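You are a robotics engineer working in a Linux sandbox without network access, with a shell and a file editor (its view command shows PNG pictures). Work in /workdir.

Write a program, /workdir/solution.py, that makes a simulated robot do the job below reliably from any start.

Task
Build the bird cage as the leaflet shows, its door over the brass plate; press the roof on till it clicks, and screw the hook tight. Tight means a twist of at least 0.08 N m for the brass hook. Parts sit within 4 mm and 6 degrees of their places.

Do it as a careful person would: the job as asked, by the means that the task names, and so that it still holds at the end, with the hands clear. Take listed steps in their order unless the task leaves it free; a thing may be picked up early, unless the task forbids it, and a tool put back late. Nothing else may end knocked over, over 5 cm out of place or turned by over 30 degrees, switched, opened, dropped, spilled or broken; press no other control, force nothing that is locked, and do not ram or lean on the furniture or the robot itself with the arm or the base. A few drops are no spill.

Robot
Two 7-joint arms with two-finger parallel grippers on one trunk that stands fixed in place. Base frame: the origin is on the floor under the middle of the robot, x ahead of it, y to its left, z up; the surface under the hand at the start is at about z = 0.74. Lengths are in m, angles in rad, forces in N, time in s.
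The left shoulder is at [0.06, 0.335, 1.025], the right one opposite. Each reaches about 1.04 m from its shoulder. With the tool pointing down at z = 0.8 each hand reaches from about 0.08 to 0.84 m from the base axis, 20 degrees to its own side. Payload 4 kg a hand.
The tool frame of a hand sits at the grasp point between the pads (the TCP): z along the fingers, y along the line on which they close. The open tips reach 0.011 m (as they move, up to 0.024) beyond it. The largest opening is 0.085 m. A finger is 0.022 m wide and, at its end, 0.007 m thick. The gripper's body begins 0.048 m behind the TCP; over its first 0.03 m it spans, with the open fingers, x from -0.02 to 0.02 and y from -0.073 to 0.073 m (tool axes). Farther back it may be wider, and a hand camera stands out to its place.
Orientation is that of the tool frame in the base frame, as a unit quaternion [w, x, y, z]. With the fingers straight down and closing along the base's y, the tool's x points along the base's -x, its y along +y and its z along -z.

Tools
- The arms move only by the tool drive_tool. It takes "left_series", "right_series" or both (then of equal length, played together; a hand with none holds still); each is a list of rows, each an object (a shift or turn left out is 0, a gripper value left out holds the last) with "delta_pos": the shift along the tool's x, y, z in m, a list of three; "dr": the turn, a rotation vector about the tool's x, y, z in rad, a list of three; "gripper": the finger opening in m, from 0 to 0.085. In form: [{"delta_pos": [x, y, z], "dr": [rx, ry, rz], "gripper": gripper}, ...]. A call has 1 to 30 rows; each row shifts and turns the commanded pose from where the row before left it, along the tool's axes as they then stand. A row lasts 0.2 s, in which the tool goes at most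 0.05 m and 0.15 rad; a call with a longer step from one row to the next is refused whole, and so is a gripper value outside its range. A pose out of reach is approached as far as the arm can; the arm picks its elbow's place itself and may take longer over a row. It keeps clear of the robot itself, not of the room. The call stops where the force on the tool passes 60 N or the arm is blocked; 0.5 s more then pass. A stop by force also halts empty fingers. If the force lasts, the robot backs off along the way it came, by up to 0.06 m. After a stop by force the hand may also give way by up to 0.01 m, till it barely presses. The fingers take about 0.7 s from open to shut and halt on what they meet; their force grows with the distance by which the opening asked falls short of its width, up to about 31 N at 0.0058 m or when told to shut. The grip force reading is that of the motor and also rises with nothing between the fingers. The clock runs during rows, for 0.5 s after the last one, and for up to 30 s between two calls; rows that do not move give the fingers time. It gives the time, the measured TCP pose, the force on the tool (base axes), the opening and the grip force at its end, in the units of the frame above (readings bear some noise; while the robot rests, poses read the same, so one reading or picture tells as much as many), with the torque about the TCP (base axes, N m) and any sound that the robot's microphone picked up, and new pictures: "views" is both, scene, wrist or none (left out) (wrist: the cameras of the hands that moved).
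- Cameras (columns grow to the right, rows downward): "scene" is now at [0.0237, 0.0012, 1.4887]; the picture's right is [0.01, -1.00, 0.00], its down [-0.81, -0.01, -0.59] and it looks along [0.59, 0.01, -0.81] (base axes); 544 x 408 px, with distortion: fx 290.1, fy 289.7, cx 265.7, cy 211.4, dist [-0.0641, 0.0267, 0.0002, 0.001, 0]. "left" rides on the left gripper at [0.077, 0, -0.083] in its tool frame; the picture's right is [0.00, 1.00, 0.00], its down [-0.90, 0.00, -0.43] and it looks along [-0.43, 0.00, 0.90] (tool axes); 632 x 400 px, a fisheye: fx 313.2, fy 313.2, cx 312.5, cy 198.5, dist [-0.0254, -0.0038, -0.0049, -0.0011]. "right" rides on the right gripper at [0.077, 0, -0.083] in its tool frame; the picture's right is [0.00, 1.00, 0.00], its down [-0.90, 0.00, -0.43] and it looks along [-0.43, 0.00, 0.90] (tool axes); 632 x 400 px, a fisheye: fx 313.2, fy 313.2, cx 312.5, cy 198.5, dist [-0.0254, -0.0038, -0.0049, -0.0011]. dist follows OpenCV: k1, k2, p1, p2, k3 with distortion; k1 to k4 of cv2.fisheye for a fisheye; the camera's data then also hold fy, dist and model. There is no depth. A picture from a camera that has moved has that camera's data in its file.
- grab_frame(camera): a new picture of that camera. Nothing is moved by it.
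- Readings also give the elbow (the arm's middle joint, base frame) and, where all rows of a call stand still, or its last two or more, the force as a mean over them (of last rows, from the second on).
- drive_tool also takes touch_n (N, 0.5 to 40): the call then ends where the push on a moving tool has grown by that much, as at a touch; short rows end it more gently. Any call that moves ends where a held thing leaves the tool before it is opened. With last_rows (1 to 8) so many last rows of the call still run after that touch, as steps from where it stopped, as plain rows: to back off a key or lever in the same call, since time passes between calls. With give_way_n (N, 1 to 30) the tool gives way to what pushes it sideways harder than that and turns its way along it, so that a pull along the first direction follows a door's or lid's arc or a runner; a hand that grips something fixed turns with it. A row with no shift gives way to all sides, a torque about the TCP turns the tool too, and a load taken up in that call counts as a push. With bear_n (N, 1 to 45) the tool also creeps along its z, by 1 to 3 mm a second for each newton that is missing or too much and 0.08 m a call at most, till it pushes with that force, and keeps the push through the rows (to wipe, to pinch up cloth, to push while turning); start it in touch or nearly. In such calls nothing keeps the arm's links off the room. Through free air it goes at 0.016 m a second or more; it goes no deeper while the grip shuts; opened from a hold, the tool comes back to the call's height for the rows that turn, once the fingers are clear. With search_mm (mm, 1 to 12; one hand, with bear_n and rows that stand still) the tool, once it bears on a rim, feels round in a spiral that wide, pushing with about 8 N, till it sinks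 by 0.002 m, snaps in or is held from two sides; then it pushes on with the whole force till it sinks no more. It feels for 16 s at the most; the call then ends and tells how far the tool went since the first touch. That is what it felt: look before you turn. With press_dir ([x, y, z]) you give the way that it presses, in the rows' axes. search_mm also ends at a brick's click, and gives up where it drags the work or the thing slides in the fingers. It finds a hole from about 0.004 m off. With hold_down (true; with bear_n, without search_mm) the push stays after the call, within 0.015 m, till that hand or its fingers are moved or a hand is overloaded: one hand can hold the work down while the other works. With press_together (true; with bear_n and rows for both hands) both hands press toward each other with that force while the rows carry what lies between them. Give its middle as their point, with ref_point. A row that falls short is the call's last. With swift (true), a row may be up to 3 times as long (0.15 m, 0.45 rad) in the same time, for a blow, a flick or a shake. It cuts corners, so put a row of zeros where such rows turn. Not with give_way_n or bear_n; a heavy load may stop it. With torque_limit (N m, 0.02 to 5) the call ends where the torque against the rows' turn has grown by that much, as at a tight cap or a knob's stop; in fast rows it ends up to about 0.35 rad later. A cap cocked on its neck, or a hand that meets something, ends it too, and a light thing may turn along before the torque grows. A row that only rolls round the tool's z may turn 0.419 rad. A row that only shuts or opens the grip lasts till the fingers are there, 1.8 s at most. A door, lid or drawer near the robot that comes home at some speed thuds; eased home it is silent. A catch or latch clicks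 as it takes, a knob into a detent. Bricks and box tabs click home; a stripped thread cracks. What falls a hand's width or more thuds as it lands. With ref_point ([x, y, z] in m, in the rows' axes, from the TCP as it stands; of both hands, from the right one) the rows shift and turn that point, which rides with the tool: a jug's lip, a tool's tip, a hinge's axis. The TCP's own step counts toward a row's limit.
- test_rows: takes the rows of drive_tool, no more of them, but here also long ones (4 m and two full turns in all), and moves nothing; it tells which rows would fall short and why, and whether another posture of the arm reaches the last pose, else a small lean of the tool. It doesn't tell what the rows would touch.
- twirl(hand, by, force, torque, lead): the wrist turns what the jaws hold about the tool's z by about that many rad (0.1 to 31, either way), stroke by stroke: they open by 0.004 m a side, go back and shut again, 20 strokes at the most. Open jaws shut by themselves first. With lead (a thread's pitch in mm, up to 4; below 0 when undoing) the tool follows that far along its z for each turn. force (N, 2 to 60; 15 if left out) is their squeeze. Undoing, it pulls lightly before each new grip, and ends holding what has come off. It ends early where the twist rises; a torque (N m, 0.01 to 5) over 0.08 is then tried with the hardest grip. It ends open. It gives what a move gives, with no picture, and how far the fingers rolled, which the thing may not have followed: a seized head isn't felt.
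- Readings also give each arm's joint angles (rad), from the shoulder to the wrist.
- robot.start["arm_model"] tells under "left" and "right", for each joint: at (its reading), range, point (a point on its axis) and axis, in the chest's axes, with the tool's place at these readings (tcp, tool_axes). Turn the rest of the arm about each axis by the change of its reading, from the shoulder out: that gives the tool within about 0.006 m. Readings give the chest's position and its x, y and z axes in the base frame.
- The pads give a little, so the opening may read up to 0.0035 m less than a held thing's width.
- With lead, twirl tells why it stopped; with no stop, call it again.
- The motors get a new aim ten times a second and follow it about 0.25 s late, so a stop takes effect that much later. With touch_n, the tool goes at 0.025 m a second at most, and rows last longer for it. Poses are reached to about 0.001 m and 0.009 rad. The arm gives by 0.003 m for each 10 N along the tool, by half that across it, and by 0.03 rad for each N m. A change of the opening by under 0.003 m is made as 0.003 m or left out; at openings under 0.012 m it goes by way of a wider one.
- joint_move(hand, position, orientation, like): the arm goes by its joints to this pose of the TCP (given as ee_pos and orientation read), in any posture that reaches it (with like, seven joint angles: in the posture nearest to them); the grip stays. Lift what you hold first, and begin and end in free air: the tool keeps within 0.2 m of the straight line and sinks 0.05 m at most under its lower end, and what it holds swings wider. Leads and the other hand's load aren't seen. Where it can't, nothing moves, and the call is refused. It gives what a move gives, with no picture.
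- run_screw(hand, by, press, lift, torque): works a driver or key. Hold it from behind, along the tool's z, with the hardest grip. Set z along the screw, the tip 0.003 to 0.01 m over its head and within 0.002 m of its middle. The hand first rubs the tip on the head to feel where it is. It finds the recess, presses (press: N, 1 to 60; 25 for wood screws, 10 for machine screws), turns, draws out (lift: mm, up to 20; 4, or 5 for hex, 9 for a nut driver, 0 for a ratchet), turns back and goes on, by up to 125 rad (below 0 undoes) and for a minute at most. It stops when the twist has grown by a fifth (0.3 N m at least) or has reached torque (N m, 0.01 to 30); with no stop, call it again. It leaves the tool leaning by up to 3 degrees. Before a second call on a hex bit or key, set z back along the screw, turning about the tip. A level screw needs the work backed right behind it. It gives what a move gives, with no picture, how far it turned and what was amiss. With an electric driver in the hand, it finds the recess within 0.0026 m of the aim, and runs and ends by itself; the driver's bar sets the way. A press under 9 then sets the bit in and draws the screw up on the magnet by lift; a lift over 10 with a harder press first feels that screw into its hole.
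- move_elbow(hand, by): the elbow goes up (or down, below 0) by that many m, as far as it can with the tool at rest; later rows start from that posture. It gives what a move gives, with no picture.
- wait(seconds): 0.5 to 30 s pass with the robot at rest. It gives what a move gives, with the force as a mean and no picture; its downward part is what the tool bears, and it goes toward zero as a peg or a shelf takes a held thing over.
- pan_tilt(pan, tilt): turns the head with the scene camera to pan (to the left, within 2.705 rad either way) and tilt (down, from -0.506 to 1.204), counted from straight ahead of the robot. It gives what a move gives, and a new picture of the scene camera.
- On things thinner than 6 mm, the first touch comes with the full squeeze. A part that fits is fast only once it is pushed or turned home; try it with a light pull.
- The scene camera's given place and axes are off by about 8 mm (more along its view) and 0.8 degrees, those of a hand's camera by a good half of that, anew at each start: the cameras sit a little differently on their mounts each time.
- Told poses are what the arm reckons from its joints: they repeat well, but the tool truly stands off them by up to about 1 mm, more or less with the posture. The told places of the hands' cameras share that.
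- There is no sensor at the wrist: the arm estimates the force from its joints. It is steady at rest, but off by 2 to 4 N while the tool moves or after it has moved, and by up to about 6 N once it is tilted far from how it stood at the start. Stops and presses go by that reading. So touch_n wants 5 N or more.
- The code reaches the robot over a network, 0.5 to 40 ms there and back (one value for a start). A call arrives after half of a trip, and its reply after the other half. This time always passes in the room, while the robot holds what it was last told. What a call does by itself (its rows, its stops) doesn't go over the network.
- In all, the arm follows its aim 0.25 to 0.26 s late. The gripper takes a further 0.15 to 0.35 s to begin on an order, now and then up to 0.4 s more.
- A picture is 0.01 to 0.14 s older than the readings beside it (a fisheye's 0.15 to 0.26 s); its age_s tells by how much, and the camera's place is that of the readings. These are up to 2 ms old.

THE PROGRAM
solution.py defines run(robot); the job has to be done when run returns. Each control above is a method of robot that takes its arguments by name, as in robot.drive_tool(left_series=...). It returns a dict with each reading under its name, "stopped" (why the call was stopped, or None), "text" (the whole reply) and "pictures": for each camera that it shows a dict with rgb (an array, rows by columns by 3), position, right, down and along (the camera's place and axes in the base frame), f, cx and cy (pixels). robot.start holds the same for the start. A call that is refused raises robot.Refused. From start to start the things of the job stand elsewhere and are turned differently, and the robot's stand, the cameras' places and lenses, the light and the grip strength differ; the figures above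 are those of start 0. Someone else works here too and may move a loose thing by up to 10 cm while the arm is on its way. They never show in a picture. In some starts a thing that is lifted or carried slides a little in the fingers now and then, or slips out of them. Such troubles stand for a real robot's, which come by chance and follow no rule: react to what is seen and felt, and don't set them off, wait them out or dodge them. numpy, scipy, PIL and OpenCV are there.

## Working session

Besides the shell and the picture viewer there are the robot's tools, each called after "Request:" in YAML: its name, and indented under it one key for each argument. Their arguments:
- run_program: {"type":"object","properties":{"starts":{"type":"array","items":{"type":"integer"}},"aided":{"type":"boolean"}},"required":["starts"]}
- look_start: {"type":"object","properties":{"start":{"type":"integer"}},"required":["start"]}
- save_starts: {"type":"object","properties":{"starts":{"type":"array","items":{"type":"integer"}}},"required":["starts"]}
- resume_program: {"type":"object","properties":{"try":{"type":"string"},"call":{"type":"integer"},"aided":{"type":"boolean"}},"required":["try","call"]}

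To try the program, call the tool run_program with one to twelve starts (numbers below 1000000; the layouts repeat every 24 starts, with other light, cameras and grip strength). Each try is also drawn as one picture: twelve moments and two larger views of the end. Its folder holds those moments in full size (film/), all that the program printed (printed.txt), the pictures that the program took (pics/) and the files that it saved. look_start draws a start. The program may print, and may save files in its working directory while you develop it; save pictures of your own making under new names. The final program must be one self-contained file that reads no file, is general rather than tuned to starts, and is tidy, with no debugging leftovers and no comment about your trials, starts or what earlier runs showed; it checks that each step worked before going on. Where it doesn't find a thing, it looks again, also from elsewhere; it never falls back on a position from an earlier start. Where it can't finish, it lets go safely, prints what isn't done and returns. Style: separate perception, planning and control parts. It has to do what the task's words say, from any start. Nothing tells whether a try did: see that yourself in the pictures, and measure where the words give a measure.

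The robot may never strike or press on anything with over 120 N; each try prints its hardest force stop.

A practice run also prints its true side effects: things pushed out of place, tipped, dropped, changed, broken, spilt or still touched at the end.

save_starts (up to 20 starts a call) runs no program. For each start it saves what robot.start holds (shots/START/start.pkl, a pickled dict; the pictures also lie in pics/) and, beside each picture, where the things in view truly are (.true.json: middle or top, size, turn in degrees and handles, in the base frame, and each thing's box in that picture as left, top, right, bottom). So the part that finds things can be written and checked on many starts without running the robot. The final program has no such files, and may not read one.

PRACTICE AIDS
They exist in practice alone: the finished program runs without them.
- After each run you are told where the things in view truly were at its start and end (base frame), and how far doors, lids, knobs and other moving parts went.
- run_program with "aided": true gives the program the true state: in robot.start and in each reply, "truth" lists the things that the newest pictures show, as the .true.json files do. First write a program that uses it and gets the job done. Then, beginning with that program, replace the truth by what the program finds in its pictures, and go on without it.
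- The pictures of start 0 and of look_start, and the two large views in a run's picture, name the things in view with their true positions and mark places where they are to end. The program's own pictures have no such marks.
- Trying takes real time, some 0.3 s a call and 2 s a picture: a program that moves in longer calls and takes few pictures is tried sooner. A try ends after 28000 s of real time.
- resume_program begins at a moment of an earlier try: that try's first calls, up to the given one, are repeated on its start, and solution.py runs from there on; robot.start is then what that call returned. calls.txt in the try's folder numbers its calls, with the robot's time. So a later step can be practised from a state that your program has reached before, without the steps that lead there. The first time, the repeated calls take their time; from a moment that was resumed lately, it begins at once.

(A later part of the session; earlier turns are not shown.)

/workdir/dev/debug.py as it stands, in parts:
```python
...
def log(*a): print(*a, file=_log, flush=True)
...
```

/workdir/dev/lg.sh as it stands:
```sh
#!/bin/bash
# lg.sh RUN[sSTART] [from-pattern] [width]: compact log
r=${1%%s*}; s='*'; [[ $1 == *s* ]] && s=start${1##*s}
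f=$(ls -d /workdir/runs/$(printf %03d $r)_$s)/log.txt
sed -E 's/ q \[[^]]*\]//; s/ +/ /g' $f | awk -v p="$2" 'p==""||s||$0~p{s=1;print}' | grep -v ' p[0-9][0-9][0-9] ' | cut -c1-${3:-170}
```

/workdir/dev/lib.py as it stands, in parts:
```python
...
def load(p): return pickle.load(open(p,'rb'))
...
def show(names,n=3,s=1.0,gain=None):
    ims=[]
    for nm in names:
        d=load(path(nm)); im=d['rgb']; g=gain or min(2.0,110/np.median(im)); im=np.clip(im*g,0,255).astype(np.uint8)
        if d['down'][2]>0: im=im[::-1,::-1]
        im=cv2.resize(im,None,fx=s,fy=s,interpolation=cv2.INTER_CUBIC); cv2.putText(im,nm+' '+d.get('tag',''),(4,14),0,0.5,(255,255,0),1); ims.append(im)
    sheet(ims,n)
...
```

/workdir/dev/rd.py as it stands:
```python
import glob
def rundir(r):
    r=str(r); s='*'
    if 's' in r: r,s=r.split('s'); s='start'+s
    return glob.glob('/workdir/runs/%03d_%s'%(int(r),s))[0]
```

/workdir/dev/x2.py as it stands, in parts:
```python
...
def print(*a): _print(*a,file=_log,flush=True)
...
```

Request:
run_program:
  starts: [0,1,2,3,5,6,7,8]
  aided: true

```text
start 0: the program ran to its end; ended at 1082 s after 523 calls; force stops 0; side effects: none; picture: runs/034_start0/film.png
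truly, at the start (base frame, m): side grille middle [0.72, 0.22, 0.832], turned -92.0 degrees; side grille middle [0.775, 0.218, 0.832], turned -92.0 degrees; back grille middle [0.844, 0.216, 0.832], turned -92.0 degrees; front grille middle [0.659, 0.222, 0.832], turned -92.0 degrees; sliding door middle [0.466, -0.299, 0.794], turned -90.0 degrees; floor pan middle [0.557, 0.195, 0.751], turned -89.0 degrees; wooden perch middle [0.511, 0.378, 0.772], turned -86.0 degrees; seed cup middle [0.48, -0.171, 0.755], turned -105.0 degrees; seed cup middle [0.55, -0.269, 0.755], turned -101.0 degrees; cage roof middle [0.728, -0.295, 0.771], turned -78.0 degrees; brass hook middle [0.476, -0.369, 0.79], turned 0.0 degrees; door holder middle [0.475, -0.324, 0.761], turned -90.0 degrees; perch holder middle [0.511, 0.378, 0.757], turned -86.0 degrees; cage frame middle [0.615, -0.02, 0.834], turned -90.0 degrees
truly, at the end (base frame, m):

start 1: the program ran to its end; ended at 1123 s after 557 calls; force stops 0; side effects: none; picture: runs/034_start1/film.png
truly, at the start (base frame, m): side grille middle [0.735, 0.238, 0.832], turned -88.0 degrees; side grille middle [0.79, 0.24, 0.832], turned -88.0 degrees; back grille middle [0.858, 0.242, 0.832], turned -88.0 degrees; front grille middle [0.673, 0.235, 0.832], turned -88.0 degrees; sliding door middle [0.547, -0.389, 0.794], turned -108.0 degrees; floor pan middle [0.532, 0.204, 0.751], turned -90.0 degrees; wooden perch middle [0.574, 0.389, 0.772], turned -115.0 degrees; seed cup middle [0.467, -0.152, 0.755], turned -68.0 degrees; seed cup middle [0.573, -0.213, 0.755], turned -71.0 degrees; cage roof middle [0.72, -0.28, 0.771], turned -90.0 degrees; brass hook middle [0.534, -0.458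, 0.79], turned -18.0 degrees; perch holder middle [0.574, 0.389, 0.757], turned -115.0 degrees; cage frame middle [0.615, -0.02, 0.834], turned -90.0 degrees; grille holder middle [0.763, 0.239, 0.765], turned -88.0 degrees; door holder middle [0.548, -0.415, 0.761], turned -108.0 degrees
truly, at the end (base frame, m): side grille middle [0.616, -0.109, 0.844], turned 0.0 degrees; side grille middle [0.779, 0.217, 0.832], turned -141.0 degrees; back grille middle [0.827, 0.167, 0.832], turned -141.0 degrees; front grille middle [0.706, 0.308, 0.832], turned -141.0 degrees; sliding door middle [0.547, -0.388, 0.794], turned -108.0 degrees; floor pan middle [0.527, 0.204, 0.751], turned -88.0 degrees; wooden perch middle [0.574, 0.388, 0.772], turned -115.0 degrees; seed cup middle [0.598, -0.161, 0.755], turned -68.0 degrees; seed cup middle [0.655, -0.157, 0.755], turned 51.0 degrees; cage roof middle [0.719, -0.281, 0.771], turned -90.0 degrees; brass hook middle [0.534, -0.458, 0.79], turned -18.0 degrees; door holder middle [0.548, -0.415, 0.761], turned -108.0 degrees

start 2: the program ran to its end; ended at 1232 s after 611 calls; force stops 0; side effects: none; picture: runs/034_start2/film.png
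truly, at the start (base frame, m): side grille middle [0.713, 0.21, 0.832], turned -91.0 degrees; side grille middle [0.768, 0.209, 0.832], turned -91.0 degrees; back grille middle [0.837, 0.207, 0.832], turned -91.0 degrees; front grille middle [0.652, 0.211, 0.832], turned -91.0 degrees; sliding door middle [0.503, -0.381, 0.794], turned -85.0 degrees; floor pan middle [0.533, 0.192, 0.751], turned -93.0 degrees; wooden perch middle [0.539, 0.378, 0.772], turned -66.0 degrees; seed cup middle [0.542, -0.197, 0.755], turned -92.0 degrees; seed cup middle [0.461, -0.15, 0.755], turned -70.0 degrees; cage roof middle [0.701, -0.264, 0.771], turned -90.0 degrees; brass hook middle [0.518, -0.45, 0.79], turned 5.0 degrees; cage frame middle [0.615, -0.02, 0.834], turned -90.0 degrees; door holder middle [0.514, -0.405, 0.761], turned -85.0 degrees
truly, at the end (base frame, m): side grille middle [0.615, -0.108, 0.844], turned 0.0 degrees; side grille middle [0.615, 0.068, 0.844], turned -180.0 degrees; back grille middle [0.69, 0.247, 0.813], turned -117.0 degrees; front grille middle [0.61, 0.275, 0.832], turned -116.0 degrees; sliding door middle [0.503, -0.384, 0.794], turned -85.0 degrees; floor pan middle [0.488, 0.203, 0.751], turned -98.0 degrees; wooden perch middle [0.559, 0.388, 0.764], turned -43.0 degrees; seed cup middle [0.607, -0.151, 0.758], turned -179.0 degrees; seed cup middle [0.464, -0.151, 0.755], turned -69.0 degrees; cage roof middle [0.666, -0.27, 0.771], turned -78.0 degrees; brass hook middle [0.518, -0.45, 0.79], turned 5.0 degrees; door holder middle [0.514, -0.405, 0.761], turned -85.0 degrees; perch holder middle [0.537, 0.377, 0.757], turned -67.0 degrees

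start 3: the program ran to its end; ended at 1406 s after 691 calls; force stops 0; side effects: none; picture: runs/034_start3/film.png
truly, at the start (base frame, m): side grille middle [0.752, 0.228, 0.832], turned -83.0 degrees; side grille middle [0.806, 0.235, 0.832], turned -83.0 degrees; back grille middle [0.874, 0.243, 0.832], turned -83.0 degrees; front grille middle [0.69, 0.221, 0.832], turned -83.0 degrees; sliding door middle [0.49, -0.328, 0.794], turned -97.0 degrees; floor pan middle [0.545, 0.191, 0.751], turned -80.0 degrees; wooden perch middle [0.506, 0.38, 0.772], turned -74.0 degrees; seed cup middle [0.538, -0.191, 0.755], turned -88.0 degrees; seed cup middle [0.466, -0.14, 0.755], turned -93.0 degrees; cage roof middle [0.722, -0.27, 0.771], turned -97.0 degrees; brass hook middle [0.491, -0.399, 0.79], turned -7.0 degrees; door holder middle [0.496, -0.354, 0.761], turned -97.0 degrees; cage frame middle [0.615, -0.02, 0.834], turned -90.0 degrees; perch holder middle [0.506, 0.38, 0.757], turned -74.0 degrees
truly, at the end (base frame, m): side grille middle [0.751, 0.23, 0.832], turned -83.0 degrees; side grille middle [0.806, 0.235, 0.832], turned -83.0 degrees; back grille middle [0.874, 0.243, 0.832], turned -83.0 degrees; front grille middle [0.689, 0.223, 0.832], turned -83.0 degrees; sliding door middle [0.488, -0.334, 0.794], turned -97.0 degrees; floor pan middle [0.542, 0.189, 0.751], turned -77.0 degrees; wooden perch middle [0.505, 0.38, 0.772], turned -74.0 degrees; seed cup middle [0.569, -0.185, 0.759], turned -79.0 degrees; seed cup middle [0.47, -0.138, 0.755], turned -86.0 degrees; cage roof middle [0.723, -0.27, 0.771], turned -96.0 degrees; brass hook middle [0.491, -0.399, 0.79], turned -6.0 degrees; door holder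 middle [0.496, -0.354, 0.761], turned -96.0 degrees; perch holder middle [0.506, 0.38, 0.757], turned -74.0 degrees

start 5: the program ran to its end; ended at 1190 s after 591 calls; force stops 0; side effects: cage hook on the floor; cage cup1 broken; picture: runs/034_start5/film.png
truly, at the start (base frame, m): side grille middle [0.751, 0.284, 0.832], turned -79.0 degrees; side grille middle [0.805, 0.294, 0.832], turned -79.0 degrees; back grille middle [0.872, 0.307, 0.832], turned -79.0 degrees; front grille middle [0.69, 0.272, 0.832], turned -79.0 degrees; sliding door middle [0.513, -0.331, 0.794], turned -93.0 degrees; floor pan middle [0.517, 0.188, 0.751], turned -84.0 degrees; wooden perch middle [0.5, 0.38, 0.772], turned -115.0 degrees; seed cup middle [0.53, -0.178, 0.755], turned -87.0 degrees; seed cup middle [0.497, -0.255, 0.755], turned -94.0 degrees; cage roof middle [0.706, -0.275, 0.771], turned -96.0 degrees; brass hook middle [0.519, -0.401, 0.79], turned -3.0 degrees; door holder middle [0.521, -0.356, 0.761], turned -93.0 degrees; cage frame middle [0.615, -0.02, 0.834], turned -90.0 degrees; perch holder middle [0.5, 0.38, 0.757], turned -115.0 degrees
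truly, at the end (base frame, m): side grille middle [0.615, -0.108, 0.844], turned 0.0 degrees; side grille middle [0.812, 0.278, 0.832], turned -136.0 degrees; back grille middle [0.856, 0.231, 0.832], turned -135.0 degrees; front grille middle [0.719, 0.357, 0.832], turned -137.0 degrees; sliding door middle [0.607, -0.413, 0.751], turned 10.0 degrees; floor pan middle [0.517, 0.191, 0.751], turned -84.0 degrees; wooden perch middle [0.636, 0.362, 0.746], turned -98.0 degrees; seed cup middle [0.535, -0.175, 0.755], turned -86.0 degrees; seed cup middle [3.686, -5.005, -59.996], turned 6.0 degrees; cage roof middle [0.703, -0.275, 0.771], turned -96.0 degrees; brass hook middle [0.224, -0.529, 0.009], turned -82.0 degrees; perch holder middle [0.5, 0.38, 0.757], turned -115.0 degrees; door holder middle [0.523, -0.357, 0.761], turned -91.0 degrees

start 6: the program ran to its end; ended at 1320 s after 655 calls; force stops 0; side effects: none; picture: runs/034_start6/film.png
truly, at the start (base frame, m): side grille middle [0.733, 0.233, 0.832], turned -101.0 degrees; side grille middle [0.787, 0.222, 0.832], turned -101.0 degrees; back grille middle [0.854, 0.209, 0.832], turned -101.0 degrees; front grille middle [0.673, 0.245, 0.832], turned -101.0 degrees; sliding door middle [0.535, -0.385, 0.794], turned -92.0 degrees; floor pan middle [0.55, 0.19, 0.751], turned -90.0 degrees; wooden perch middle [0.539, 0.373, 0.772], turned -108.0 degrees; seed cup middle [0.46, -0.158, 0.755], turned -93.0 degrees; seed cup middle [0.552, -0.244, 0.755], turned -124.0 degrees; cage roof middle [0.72, -0.292, 0.771], turned -89.0 degrees; brass hook middle [0.541, -0.456, 0.79], turned -2.0 degrees; door holder middle [0.543, -0.411, 0.761], turned -92.0 degrees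; cage frame middle [0.615, -0.02, 0.834], turned -90.0 degrees
truly, at the end (base frame, m): side grille middle [0.615, -0.108, 0.844], turned 0.0 degrees; side grille middle [0.616, 0.068, 0.844], turned -180.0 degrees; back grille middle [0.83, 0.162, 0.832], turned -140.0 degrees; front grille middle [0.704, 0.297, 0.832], turned -139.0 degrees; sliding door middle [0.682, -0.504, 0.744], turned 109.0 degrees; floor pan middle [0.547, 0.193, 0.751], turned -88.0 degrees; wooden perch middle [0.538, 0.371, 0.772], turned -108.0 degrees; seed cup middle [0.429, -0.112, 0.755], turned -118.0 degrees; seed cup middle [0.654, -0.169, 0.758], turned 40.0 degrees; cage roof middle [0.718, -0.292, 0.771], turned -89.0 degrees; brass hook middle [0.541, -0.455, 0.79], turned -1.0 degrees; perch holder middle [0.539, 0.373, 0.757], turned -108.0 degrees; door holder middle [0.543, -0.41, 0.761], turned -92.0 degrees

start 7: the program ran to its end; ended at 1116 s after 567 calls; force stops 0; side effects: none; picture: runs/034_start7/film.png
truly, at the start (base frame, m): side grille middle [0.723, 0.251, 0.832], turned -98.0 degrees; side grille middle [0.777, 0.243, 0.832], turned -98.0 degrees; back grille middle [0.845, 0.234, 0.832], turned -98.0 degrees; front grille middle [0.662, 0.259, 0.832], turned -98.0 degrees; sliding door middle [0.462, -0.252, 0.794], turned -96.0 degrees; floor pan middle [0.536, 0.187, 0.751], turned -92.0 degrees; wooden perch middle [0.539, 0.392, 0.772], turned -89.0 degrees; seed cup middle [0.571, -0.176, 0.755], turned -92.0 degrees; seed cup middle [0.577, -0.281, 0.755], turned -85.0 degrees; cage roof middle [0.73, -0.27, 0.771], turned -86.0 degrees; brass hook middle [0.464, -0.322, 0.79], turned -6.0 degrees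; door holder middle [0.468, -0.278, 0.761], turned -96.0 degrees; cage frame middle [0.615, -0.02, 0.834], turned -90.0 degrees; perch holder middle [0.539, 0.392, 0.757], turned -89.0 degrees
truly, at the end (base frame, m): side grille middle [0.615, -0.108, 0.844], turned 0.0 degrees; side grille middle [0.615, 0.068, 0.844], turned 180.0 degrees; back grille middle [0.69, -0.021, 0.844], turned 90.0 degrees; front grille middle [0.644, 0.387, 0.758], turned -135.0 degrees; sliding door middle [0.461, -0.257, 0.794], turned -95.0 degrees; floor pan middle [0.535, 0.189, 0.751], turned -92.0 degrees; wooden perch middle [0.539, 0.392, 0.772], turned -89.0 degrees; seed cup middle [0.534, -0.234, 0.755], turned -90.0 degrees; seed cup middle [0.552, -0.274, 0.755], turned -92.0 degrees; cage roof middle [0.734, -0.269, 0.771], turned -86.0 degrees; brass hook middle [0.464, -0.322, 0.79], turned -5.0 degrees; door holder middle [0.468, -0.277, 0.761], turned -95.0 degrees; perch holder middle [0.539, 0.392, 0.757], turned -89.0 degrees

start 8: the program ran to its end; ended at 1080 s after 519 calls; force stops 0; side effects: none; picture: runs/034_start8/film.png
truly, at the start (base frame, m): side grille middle [0.725, 0.255, 0.832], turned -98.0 degrees; side grille middle [0.779, 0.247, 0.832], turned -98.0 degrees; back grille middle [0.847, 0.237, 0.832], turned -98.0 degrees; front grille middle [0.664, 0.263, 0.832], turned -98.0 degrees; sliding door middle [0.519, -0.37, 0.794], turned -90.0 degrees; floor pan middle [0.529, 0.183, 0.751], turned -85.0 degrees; wooden perch middle [0.551, 0.375, 0.772], turned -63.0 degrees; seed cup middle [0.553, -0.17, 0.755], turned -87.0 degrees; seed cup middle [0.477, -0.247, 0.755], turned -125.0 degrees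; cage roof middle [0.71, -0.262, 0.771], turned -94.0 degrees; brass hook middle [0.529, -0.44, 0.79], turned 0.0 degrees; door holder middle [0.529, -0.395, 0.761], turned -90.0 degrees; cage frame middle [0.615, -0.02, 0.834], turned -90.0 degrees
truly, at the end (base frame, m): side grille middle [0.724, 0.25, 0.832], turned -98.0 degrees; side grille middle [0.779, 0.247, 0.832], turned -98.0 degrees; back grille middle [0.847, 0.237, 0.832], turned -98.0 degrees; front grille middle [0.664, 0.263, 0.832], turned -98.0 degrees; sliding door middle [0.677, -0.554, 0.751], turned 20.0 degrees; floor pan middle [0.526, 0.186, 0.751], turned -86.0 degrees; wooden perch middle [0.54, 0.364, 0.768], turned -47.0 degrees; seed cup middle [0.56, -0.169, 0.755], turned -89.0 degrees; seed cup middle [0.478, -0.247, 0.755], turned -125.0 degrees; cage roof middle [0.708, -0.262, 0.771], turned -94.0 degrees; brass hook middle [0.528, -0.439, 0.79], turned 0.0 degrees; door holder middle [0.528, -0.394, 0.761], turned -89.0 degrees; perch holder middle [0.551, 0.375, 0.757], turned -63.0 degrees
```

```bash
cd /workdir; cat > dev/t1.py <<'E'
exec(open('/workdir/dev/lib.py').read())
KEY={'floor pan':'floor pan','side grille':'side grille','back grille':'back grille','front grille':'front grille','seed cup':'seed cup','perch':'wooden perch','sliding door':'sliding door','hook':'brass hook','roof':'cage roof'}
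import re
for st in (0,1,2,3,5,6,7,8):
    d=rundir(f'34s{st}'); L=open(d+'/log.txt').read(); print('---',st,re.findall('TROUBLE.*',L))
    ks=dict(re.findall(r'== DROP (.*) (\d+)',L))
    for r in load(d+'/drops.pkl'):
        key=[v for k,v in KEY.items() if k in r['name']][0]
        T=[t for p in r['pics'] for t in load(f'{d}/p{p:03d}.pkl')['truth'] if t['name']==key]
        T=sorted(T,key=lambda t:np.linalg.norm(np.array(t['centre'][:2])-r['spot'][:2]))
        if 'grille' in key: T=sorted(T,key=lambda t:-t['tilt'])
        t=T[0] if T else None
        print(f"{r['name']:20s} k={ks[r['name']]:2s} n={len(r['pics'])} p{r['pics'][0]}",t and (t['centre'],'moved',int(1000*np.linalg.norm(np.array(t['centre'][:2])-r['origin'][:2,3])),'tilt',t['tilt']))
E
cd dev; python3 t1.py
```

```text
--- 0 ['TROUBLE the robot refused joint_move: it found no way there; nothing moved #336']
floor pan            k=6  n=8 p12 ([0.556, 0.195, 0.751], 'moved', 1, 'tilt', 0)
first side grille    k=10 n=8 p22 ([0.73, 0.204, 0.816], 'moved', 25, 'tilt', 35)
first seed cup       k=10 n=8 p32 None
second seed cup      k=6  n=8 p42 None
perch                k=9  n=7 p52 None
sliding door         k=10 n=8 p61 None
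hook                 k=8  n=7 p71 None
roof                 k=9  n=8 p80 None
--- 1 ['TROUBLE the robot refused joint_move: it found no way there; nothing moved #420', 'TROUBLE the robot refused joint_move: it found no way there; nothing moved #421', 'TROUBLE the hand met something on its way to the hook #493']
floor pan            k=9  n=8 p12 ([0.527, 0.204, 0.751], 'moved', 4, 'tilt', 0)
second side grille   k=6  n=8 p42 ([0.779, 0.217, 0.832], 'moved', 8, 'tilt', 0)
first seed cup       k=8  n=8 p52 ([0.573, -0.213, 0.755], 'moved', 121, 'tilt', 0)
second seed cup      k=9  n=8 p62 ([0.598, -0.161, 0.755], 'moved', 58, 'tilt', 0)
perch                k=7  n=7 p72 ([0.574, 0.388, 0.772], 'moved', 1, 'tilt', 16)
sliding door         k=7  n=7 p81 ([0.547, -0.388, 0.794], 'moved', 10, 'tilt', 2)
roof                 k=6  n=8 p92 ([0.719, -0.281, 0.771], 'moved', 1, 'tilt', 0)
--- 2 ['TROUBLE the hand met something on its way to the hook #547']
floor pan            k=10 n=8 p12 ([0.534, 0.192, 0.751], 'moved', 3, 'tilt', 0)
back grille          k=7  n=8 p56 ([0.69, 0.247, 0.813], 'moved', 82, 'tilt', 90)
first seed cup       k=9  n=8 p66 ([0.464, -0.151, 0.755], 'moved', 2, 'tilt', 0)
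second seed cup      k=8  n=8 p76 ([0.464, -0.151, 0.755], 'moved', 91, 'tilt', 0)
perch                k=9  n=7 p86 ([0.559, 0.388, 0.764], 'moved', 23, 'tilt', 84)
sliding door         k=7  n=7 p95 ([0.503, -0.384, 0.794], 'moved', 10, 'tilt', 2)
roof                 k=9  n=8 p106 ([0.666, -0.27, 0.771], 'moved', 36, 'tilt', 0)
--- 3 ['TROUBLE the first side grille does not go in #310', 'TROUBLE the robot refused joint_move: it found no way there; nothing moved #555', 'TROUBLE the hand met something on its way to the hook #627']
floor pan            k=10 n=8 p12 ([0.542, 0.189, 0.751], 'moved', 4, 'tilt', 0)
front grille         k=8  n=8 p73 ([0.689, 0.223, 0.832], 'moved', 7, 'tilt', 1)
first seed cup       k=6  n=8 p83 ([0.569, -0.185, 0.759], 'moved', 33, 'tilt', 90)
second seed cup      k=9  n=8 p93 ([0.47, -0.138, 0.755], 'moved', 5, 'tilt', 0)
perch                k=9  n=7 p103 ([0.505, 0.38, 0.772], 'moved', 1, 'tilt', 105)
sliding door         k=7  n=7 p112 ([0.488, -0.336, 0.794], 'moved', 11, 'tilt', 2)
roof                 k=7  n=8 p123 ([0.723, -0.27, 0.771], 'moved', 2, 'tilt', 0)
--- 5 ['TROUBLE the robot refused joint_move: it found no way there; nothing moved #497', 'TROUBLE the robot refused joint_move: it found no way there; nothing moved #498', 'TROUBLE the robot refused joint_move: it found no way there; nothing moved #499']
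floor pan            k=6  n=8 p12 ([0.517, 0.191, 0.751], 'moved', 3, 'tilt', 0)
second side grille   k=8  n=8 p39 ([0.812, 0.278, 0.832], 'moved', 17, 'tilt', 4)
first seed cup       k=8  n=8 p49 ([0.53, -0.178, 0.755], 'moved', 84, 'tilt', 0)
second seed cup      k=7  n=8 p59 ([0.535, -0.175, 0.755], 'moved', 5, 'tilt', 0)
perch                k=9  n=7 p69 ([0.636, 0.362, 0.746], 'moved', 137, 'tilt', 165)
sliding door         k=10 n=7 p78 ([0.608, -0.412, 0.751], 'moved', 116, 'tilt', 90)
hook                 k=8  n=7 p87 ([0.224, -0.529, 0.009], 'moved', 320, 'tilt', 101)
roof                 k=9  n=8 p96 ([0.703, -0.275, 0.771], 'moved', 3, 'tilt', 0)
--- 6 ['TROUBLE the robot refused joint_move: it found no way there; nothing moved #475']
floor pan            k=8  n=8 p12 ([0.55, 0.192, 0.751], 'moved', 1, 'tilt', 0)
back grille          k=8  n=8 p56 ([0.83, 0.162, 0.832], 'moved', 20, 'tilt', 0)
first seed cup       k=10 n=8 p66 ([0.654, -0.169, 0.758], 'moved', 125, 'tilt', 68)
second seed cup      k=10 n=8 p76 ([0.429, -0.112, 0.755], 'moved', 55, 'tilt', 180)
perch                k=7  n=7 p86 ([0.538, 0.371, 0.772], 'moved', 2, 'tilt', 65)
sliding door         k=9  n=7 p95 ([0.682, -0.504, 0.744], 'moved', 180, 'tilt', 74)
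hook                 k=8  n=7 p104 ([0.541, -0.455, 0.79], 'moved', 0, 'tilt', 0)
roof                 k=9  n=8 p113 ([0.718, -0.292, 0.771], 'moved', 2, 'tilt', 0)
--- 7 ['TROUBLE the robot refused joint_move: it found no way there; nothing moved #336', 'TROUBLE the second seed cup is not where it was #418', 'TROUBLE the hand met something on its way to the perch #429', 'TROUBLE the hand met something on its way to the hook #503']
floor pan            k=8  n=8 p12 ([0.537, 0.188, 0.751], 'moved', 1, 'tilt', 0)
front grille         k=9  n=8 p67 ([0.644, 0.387, 0.758], 'moved', 90, 'tilt', 85)
first seed cup       k=6  n=8 p77 ([0.617, -0.272, 0.763], 'moved', 41, 'tilt', 151)
sliding door         k=9  n=8 p91 ([0.461, -0.257, 0.794], 'moved', 10, 'tilt', 2)
roof                 k=8  n=8 p103 ([0.734, -0.269, 0.771], 'moved', 3, 'tilt', 0)
--- 8 ['TROUBLE the robot refused joint_move: it found no way there; nothing moved #427']
floor pan            k=8  n=8 p12 ([0.526, 0.186, 0.751], 'moved', 3, 'tilt', 0)
first side grille    k=6  n=8 p22 ([0.724, 0.25, 0.832], 'moved', 9, 'tilt', 0)
first seed cup       k=7  n=8 p32 ([0.56, -0.169, 0.755], 'moved', 7, 'tilt', 0)
second seed cup      k=6  n=8 p42 ([0.478, -0.247, 0.755], 'moved', 1, 'tilt', 0)
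perch                k=7  n=7 p52 ([0.54, 0.364, 0.768], 'moved', 16, 'tilt', 18)
sliding door         k=10 n=7 p61 ([0.677, -0.554, 0.751], 'moved', 235, 'tilt', 90)
hook                 k=6  n=7 p70 ([0.528, -0.439, 0.79], 'moved', 1, 'tilt', 0)
roof                 k=6  n=8 p79 ([0.708, -0.262, 0.771], 'moved', 1, 'tilt', 0)
```

```bash
cd /workdir && dev/lg.sh 34s0 "DROP first seed" 170 | head -30; dev/lg.sh 34s3 "insert first side" 150 | grep -E "HOLD|BRING|LOWERED|TROUBLE|FIT" | head -70; cat > dev/t1.py <<'E'
exec(open('/workdir/dev/lib.py').read())
show(['34s0/p022','34s0/p032','34s0/p042','34s2/p056','34s2/p057','34s7/p067'],2,1.2)
E
cd dev; python3 t1.py
```

```text
== DROP first seed cup 10
 #174 r drive 12 [0.5514, -0.2806, 0.9828] F [1.4, -1.4, -0.1] [0.18, 0.36, 0.0] w 0.0416 ey -0.43 t 415.3
 >> heard: thud
 #176 r drive 2 [0.5512, -0.2808, 1.03] F [0.6, -1.3, -0.5] [0.21, 0.34, -0.19] w 0.0416 ey -0.43 t 418.2
 #177 r joint 0 [0.3301, -0.3802, 1.1398] F [1.3, -0.4, 0.4] [-0.07, 0.63, -0.12] w 0.0416 ey -0.33 t 424.1
 #178 l joint 0 [0.501, -0.247, 1.0588] F [2.2, 2.1, 2.8] [-0.14, 0.52, -0.28] w 0.0853 ey 0.11 t 427.7
 #179 l drive 3 [0.5067, -0.2461, 0.999] F [0.7, 1.7, 2.2] [-0.29, 0.23, -0.21] w 0.0853 ey 0.11 t 428.8
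 #182 l drive 5 [0.5016, -0.2459, 1.0586] F [1.1, 0.8, 2.6] [0.05, 0.3, -0.06] w 0.0853 ey 0.11 t 431.3
 #183 l joint 0 [0.4668, -0.1749, 1.03] F [0.7, -0.6, 1.8] [-0.05, 0.21, -0.03] w 0.0853 ey 0.12 t 438.8
 #184 l drive 3 [0.4839, -0.205, 0.951] F [0.2, -0.1, 3.6] [0.11, 0.36, 0.03] w 0.0853 ey 0.08 t 439.9
 #187 l drive 4 [0.4661, -0.174, 0.9992] F [1.7, -0.9, 3.2] [0.05, 0.36, 0.04] w 0.0848 ey 0.11 t 442.2
 #188 l drive 1 [0.4664, -0.1742, 1.0304] F [1.6, -0.6, 3.7] [0.11, 0.54, 0.03] w 0.0848 ey 0.12 t 442.9
 #189 l joint 0 [0.3891, -0.2463, 1.0298] F [1.0, 1.4, 3.3] [-0.01, 0.35, -0.2] w 0.0853 ey 0.13 t 454.2
 #190 l drive 4 [0.431, -0.2473, 0.9329] F [0.7, -1.1, 3.9] [0.26, 0.3, -0.11] w 0.0853 ey 0.09 t 455.5
 #193 l drive 4 [0.3887, -0.2465, 0.9751] F [2.0, -0.3, 2.4] [0.09, 0.48, -0.2] w 0.0853 ey 0.11 t 457.8
 #194 l drive 2 [0.3892, -0.246, 1.0306] F [0.8, -0.1, 3.1] [0.05, 0.34, -0.14] w 0.0853 ey 0.13 t 458.7
 #195 l joint 0 [0.4587, -0.2838, 1.0301] F [1.2, 0.4, 2.5] [-0.05, 0.31, -0.11] w 0.0853 ey 0.07 t 463.1
 #196 l drive 3 [0.4763, -0.2741, 0.9601] F [1.5, -0.4, 1.2] [-0.06, 0.32, -0.13] w 0.0853 ey 0.06 t 464.2
 #199 l drive 4 [0.4579, -0.2839, 1.0166] F [1.8, 1.0, 2.2] [-0.11, 0.38, -0.21] w 0.0853 ey 0.07 t 466.5
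 #200 l drive 1 [0.4579, -0.2838, 1.0295] F [2.5, -0.1, 1.5] [0.07, 0.58, -0.11] w 0.0853 ey 0.07 t 467.2
 #201 l joint 0 [0.3299, 0.3798, 1.1407] F [0.3, 0.2, 3.7] [-0.06, 0.0, -0.11] w 0.0853 ey 0.33 t 471.2
 #202 r joint 0 [0.4919, -0.2702, 1.0576] F [-0.6, -2.0, 1.9] [-0.15, 0.46, -0.05] w 0.0416 ey -0.34 t 474.7
 #203 r drive 3 [0.4962, -0.2704, 0.9982] F [0.5, -1.4, 0.8] [-0.09, 0.25, 0.08] w 0.0853 ey -0.33 t 476.6
 #206 r drive 5 [0.4906, -0.2706, 1.058] F [0.1, -1.6, 1.4] [0.03, 0.45, 0.02] w 0.0853 ey -0.34 t 479.2
 #207 r joint 0 [0.4917, -0.371, 1.0298] F [0.6, 0.3, 0.7] [-0.11, 0.39, -0.06] w 0.0853 ey -0.35 t 484.3
 #208 r drive 3 [0.5082, -0.3414, 0.9565] F [2.5, -0.9, 0.7] [-0.08, 0.5, 0.01] w 0.0853 ey -0.36 t 485.4
 #211 r drive 4 [0.491, -0.3717, 1.0059] F [0.7, -0.2, 0.7] [-0.22, 0.36, -0.08] w 0.0853 ey -0.36 t 487.8
 #212 r drive 1 [0.4913, -0.372, 1.0307] F [0.7, 0.5, -0.2] [-0.15, 0.42, -0.17] w 0.0853 ey -0.36 t 488.5
 #213 r joint 0 [0.3962, -0.2703, 1.0302] F [0.2, -1.5, 1.0] [0.04, 0.12, 0.04] w 0.0853 ey -0.40 t 502.0
 #214 r drive 4 [0.4386, -0.2705, 0.9401] F [-0.7, 0.4, 0.9] [-0.26, 0.21, -0.14] w 0.0853 ey -0.29 t 503.5
 FIT cage frame:0.74/0.79/0.79 | cage frame [-0.2 0.1 0. 0. 0. -0. ] n 1113
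 FIT first side grille:0.74/0.41/0.39 cage frame:0.73/0.80/0.79 | first side grille [ 0.4 -0.1 -0.3 -0.2 0. 0.1] cage frame [0. 0. 0. 0. 0. 0.] n 1569
 HOLD [ 1.9 -0.8 9. 0.3 -0.3 0.1] 2.1s
 BRING [ 0.56 -0.46 11.08 -0.25 0.05 -0.05]
 FIT cage frame:0.72/0.71/0.77 | cage frame [ 0.1 -0. 0. 0. 0. -0. ] n 1110
 FIT first side grille:0.74/0.49/0.48 cage frame:0.75/0.71/0.74 | first side grille [-0.1 0.4 -0.5 -0.1 0.1 0. ] cage frame [0. 0. 0. 0. 0. 0.] n 1576
 HOLD [ 1.9 -0.5 8.7 0.2 -0.2 0.1] 2.2s
 BRING [ 0.29 -0.55 0.02 -0.17 -0.21 0.05]
 LOWERED False [ 1.48 -1.3 10.16 -0.36 -0.43 -0.12]
 FIT cage frame:0.72/0.66/0.73 | cage frame [-0. -0.1 0. 0. 0. 0. ] n 1122
 FIT first side grille:0.77/0.52/0.45 cage frame:0.75/0.68/0.75 | first side grille [ 0.2 0.1 0.2 -0.2 -0.1 -0.1] cage frame [0. 0. 0. 0. 0. 0.] n 157
 HOLD [ 2. -0.5 8.8 -0.1 -0.3 -0. ] 2.2s
 BRING [-0.52 -0.33 0.19 -0.15 0.24 -0.18]
 LOWERED False [ 0.95 -0.94 10.37 -0.26 -0.23 -0.21]
 FIT cage frame:0.79/0.64/0.74 | cage frame [ 0. 0.1 0. 0. 0. -0. ] n 1112
 FIT first side grille:0.74/0.53/0.41 cage frame:0.78/0.67/0.76 | first side grille [-0.4 0. 0.1 -0.1 0.3 -0. ] cage frame [0. 0. 0. 0. 0. 0.] n 1571
 HOLD [ 1.5 -0.6 9. -0.2 -0.1 0.1] 2.2s
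 BRING [ 0.92 -0.07 -0.41 0.14 -0.42 -0.18]
 LOWERED False [ 0.22 -0.27 9.75 -0.28 -0.2 0.06]
 FIT cage frame:0.73/0.67/0.76 | cage frame [ 0.1 -0. 0. 0. 0. 0. ] n 1116
 FIT first side grille:0.74/0.55/0.45 cage frame:0.77/0.68/0.77 | first side grille [ 0.4 0.3 0.1 0.3 -0. 0.2] cage frame [0. 0. 0. 0. 0. 0.] n 1571
 HOLD [ 2. -0.3 8.6 0.1 0.1 0.2] 2.3s
 BRING [ 0.53 1.06 -0.04 0.14 -0.2 0.06]
 LOWERED False [ 0.53 -0.65 10.46 0.03 -0.2 0.03]
 FIT cage frame:0.76/0.67/0.75 | cage frame [-0.2 0.1 0. 0. 0. 0. ] n 1120
 FIT first side grille:0.76/0.53/0.44 cage frame:0.76/0.67/0.76 | first side grille [ 0.3 -0.3 -0.4 -0.1 -0.4 -0.2] cage frame [0. 0. 0. 0. 0. 0.] n 1
 HOLD [ 2.2 -0.5 8.4 0. -0.3 0. ] 2.2s
 BRING [-1.8 -0.84 -0.1 -0.27 0.19 0.14]
 LOWERED False [ 1.28 -0.78 10.74 -0.02 -0.06 0.08]
 FIT cage frame:0.78/0.63/0.75 | cage frame [ 0.5 -0.4 0. 0. 0. 0.3] n 1101
 FIT first side grille:0.78/0.55/0.46 cage frame:0.78/0.65/0.76 | first side grille [ 0.7 -0.2 -0.1 -0.3 -0.4 -0.1] cage frame [0. 0. 0. 0. 0. 0.] n 1
 HOLD [ 2.9 -0.8 8.4 -0.3 -0.7 -0.1] 2.3s
 BRING [ 1.21 -0.12 -0.31 -0.33 0.31 -0.25]
 LOWERED False [-0.8 -0.11 10.93 0. 0.09 -0.16]
 FIT cage frame:0.76/0.63/0.73 | cage frame [-0.2 -0.1 0. 0. 0. -0.2] n 1110
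 FIT first side grille:0.70/0.44/0.41 cage frame:0.76/0.65/0.74 | first side grille [-0.9 0.3 0. -0. 0.4 0. ] cage frame [0. 0. 0. 0. 0. 0.] n 1568
 HOLD [ 1.9 -0.3 8.7 -0.4 -0.3 0.1] 2.4s
 BRING [-0.49 -1. -1.24 -0.02 -0.26 -0.03]
 LOWERED False [ 0.11 0.26 10.41 0.01 0.07 -0.14]
 FIT cage frame:0.75/0.66/0.76 | cage frame [-0.1 0.2 0. 0. 0. -0.1] n 1109
 FIT first side grille:0.78/0.54/0.46 cage frame:0.74/0.66/0.77 | first side grille [ 0.7 0. -0.7 -0.4 -0.1 -0.3] cage frame [0. 0. 0. 0. 0. 0.] n 156
 HOLD [ 1.9 -0.5 8.5 -0.9 -0.4 -0.1] 2.4s
 BRING [ 0.08 1.19 0.06 -0.5 0.17 -0.05]
 LOWERED False [ 0.77 -1.54 10.59 -0.25 -0.05 -0.1 ]
 FIT cage frame:0.74/0.64/0.78 | cage frame [ 0.2 -0.2 0. 0. 0. 0.1] n 1094
 FIT first side grille:0.77/0.47/0.46 cage frame:0.74/0.64/0.75 | first side grille [0.1 0.2 0.2 0.8 0.2 0.2] cage frame [0. 0. 0. 0. 0. 0.] n 1553
 HOLD [ 2. -0.5 8.8 -0.2 -0.2 0.1] 2.3s
 BRING [-0.06 0.09 -0.52 0.66 -0.07 -0.44]
 LOWERED False [ 0.44 0.17 9.99 0.18 -0.17 0.43]
 FIT cage frame:0.78/0.65/0.79 | cage frame [-0.1 0.1 0. 0. 0. 0. ] n 1097
 FIT first side grille:0.72/0.52/0.48 cage frame:0.77/0.66/0.77 | first side grille [ 0.2 0.1 -0.6 -0.1 -0. 0. ] cage frame [0. 0. 0. 0. 0. 0.] n 1535
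 HOLD [ 2.2 -0.5 8.4 -0.3 -0.2 0.1] 2.4s
 BRING [ 0.4 -0.27 0.37 0.08 -0.05 0.83]
 LOWERED False [ 1. -1.18 10.51 -0.21 -0.27 -0.24]
 FIT cage frame:0.74/0.69/0.76 | cage frame [ 0.1 -0. 0. 0. 0. 0. ] n 1106
 FIT first side grille:0.74/0.47/0.45 cage frame:0.75/0.70/0.77 | first side grille [ 0.3 -0.2 0.3 -0.1 -0.3 -0.1] cage frame [0. 0. 0. 0. 0. 0.] n 15
 HOLD [ 2.3 -1. 9.2 -0.5 -0.7 -0.1] 2.4s
 BRING [-0.94 -1.97 -0.64 -0.18 0.53 -0.21]
 LOWERED False [ 0.33 1.08 9.76 0.12 -0.05 -0.01]
 FIT cage frame:0.71/0.64/0.77 | cage frame [-0.6 0.7 0. 0. 0. -0.3] n 1122
 FIT first side grille:0.77/0.55/0.46 cage frame:0.70/0.67/0.76 | first side grille [-0.2 0.5 -0.5 -0.3 0.1 0. ] cage frame [0. 0. 0. 0. 0. 0.] n 1578
 HOLD [ 2. -0.6 9.1 -0.7 -0.6 -0.1] 2.4s
 BRING [ 0.59 2.93 -0.52 -0.08 -0.01 0.03]
 FIT cage frame:0.76/0.61/0.81 | cage frame [0.1 0.1 0. 0. 0. 0. ] n 1105
 FIT first side grille:0.74/0.52/0.44 cage frame:0.77/0.61/0.79 | first side grille [ 0.4 0.1 -0.2 0.4 -0.1 0.2] cage frame [0. 0. 0. 0. 0. 0.] n 1574
 HOLD [ 2. -0.5 9.1 -0.2 -0.6 0.1] 2.2s
 BRING [-0.14 1.78 0.12 0.52 0.05 0.07]
 LOWERED False [ 0.15 -0.66 12.73 0.13 -0.1 0.2 ]
TROUBLE the first side grille does not go in #310
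 LOWERED False [130.54 344.18 0.44 0.1 -0.24 -82.87]
```

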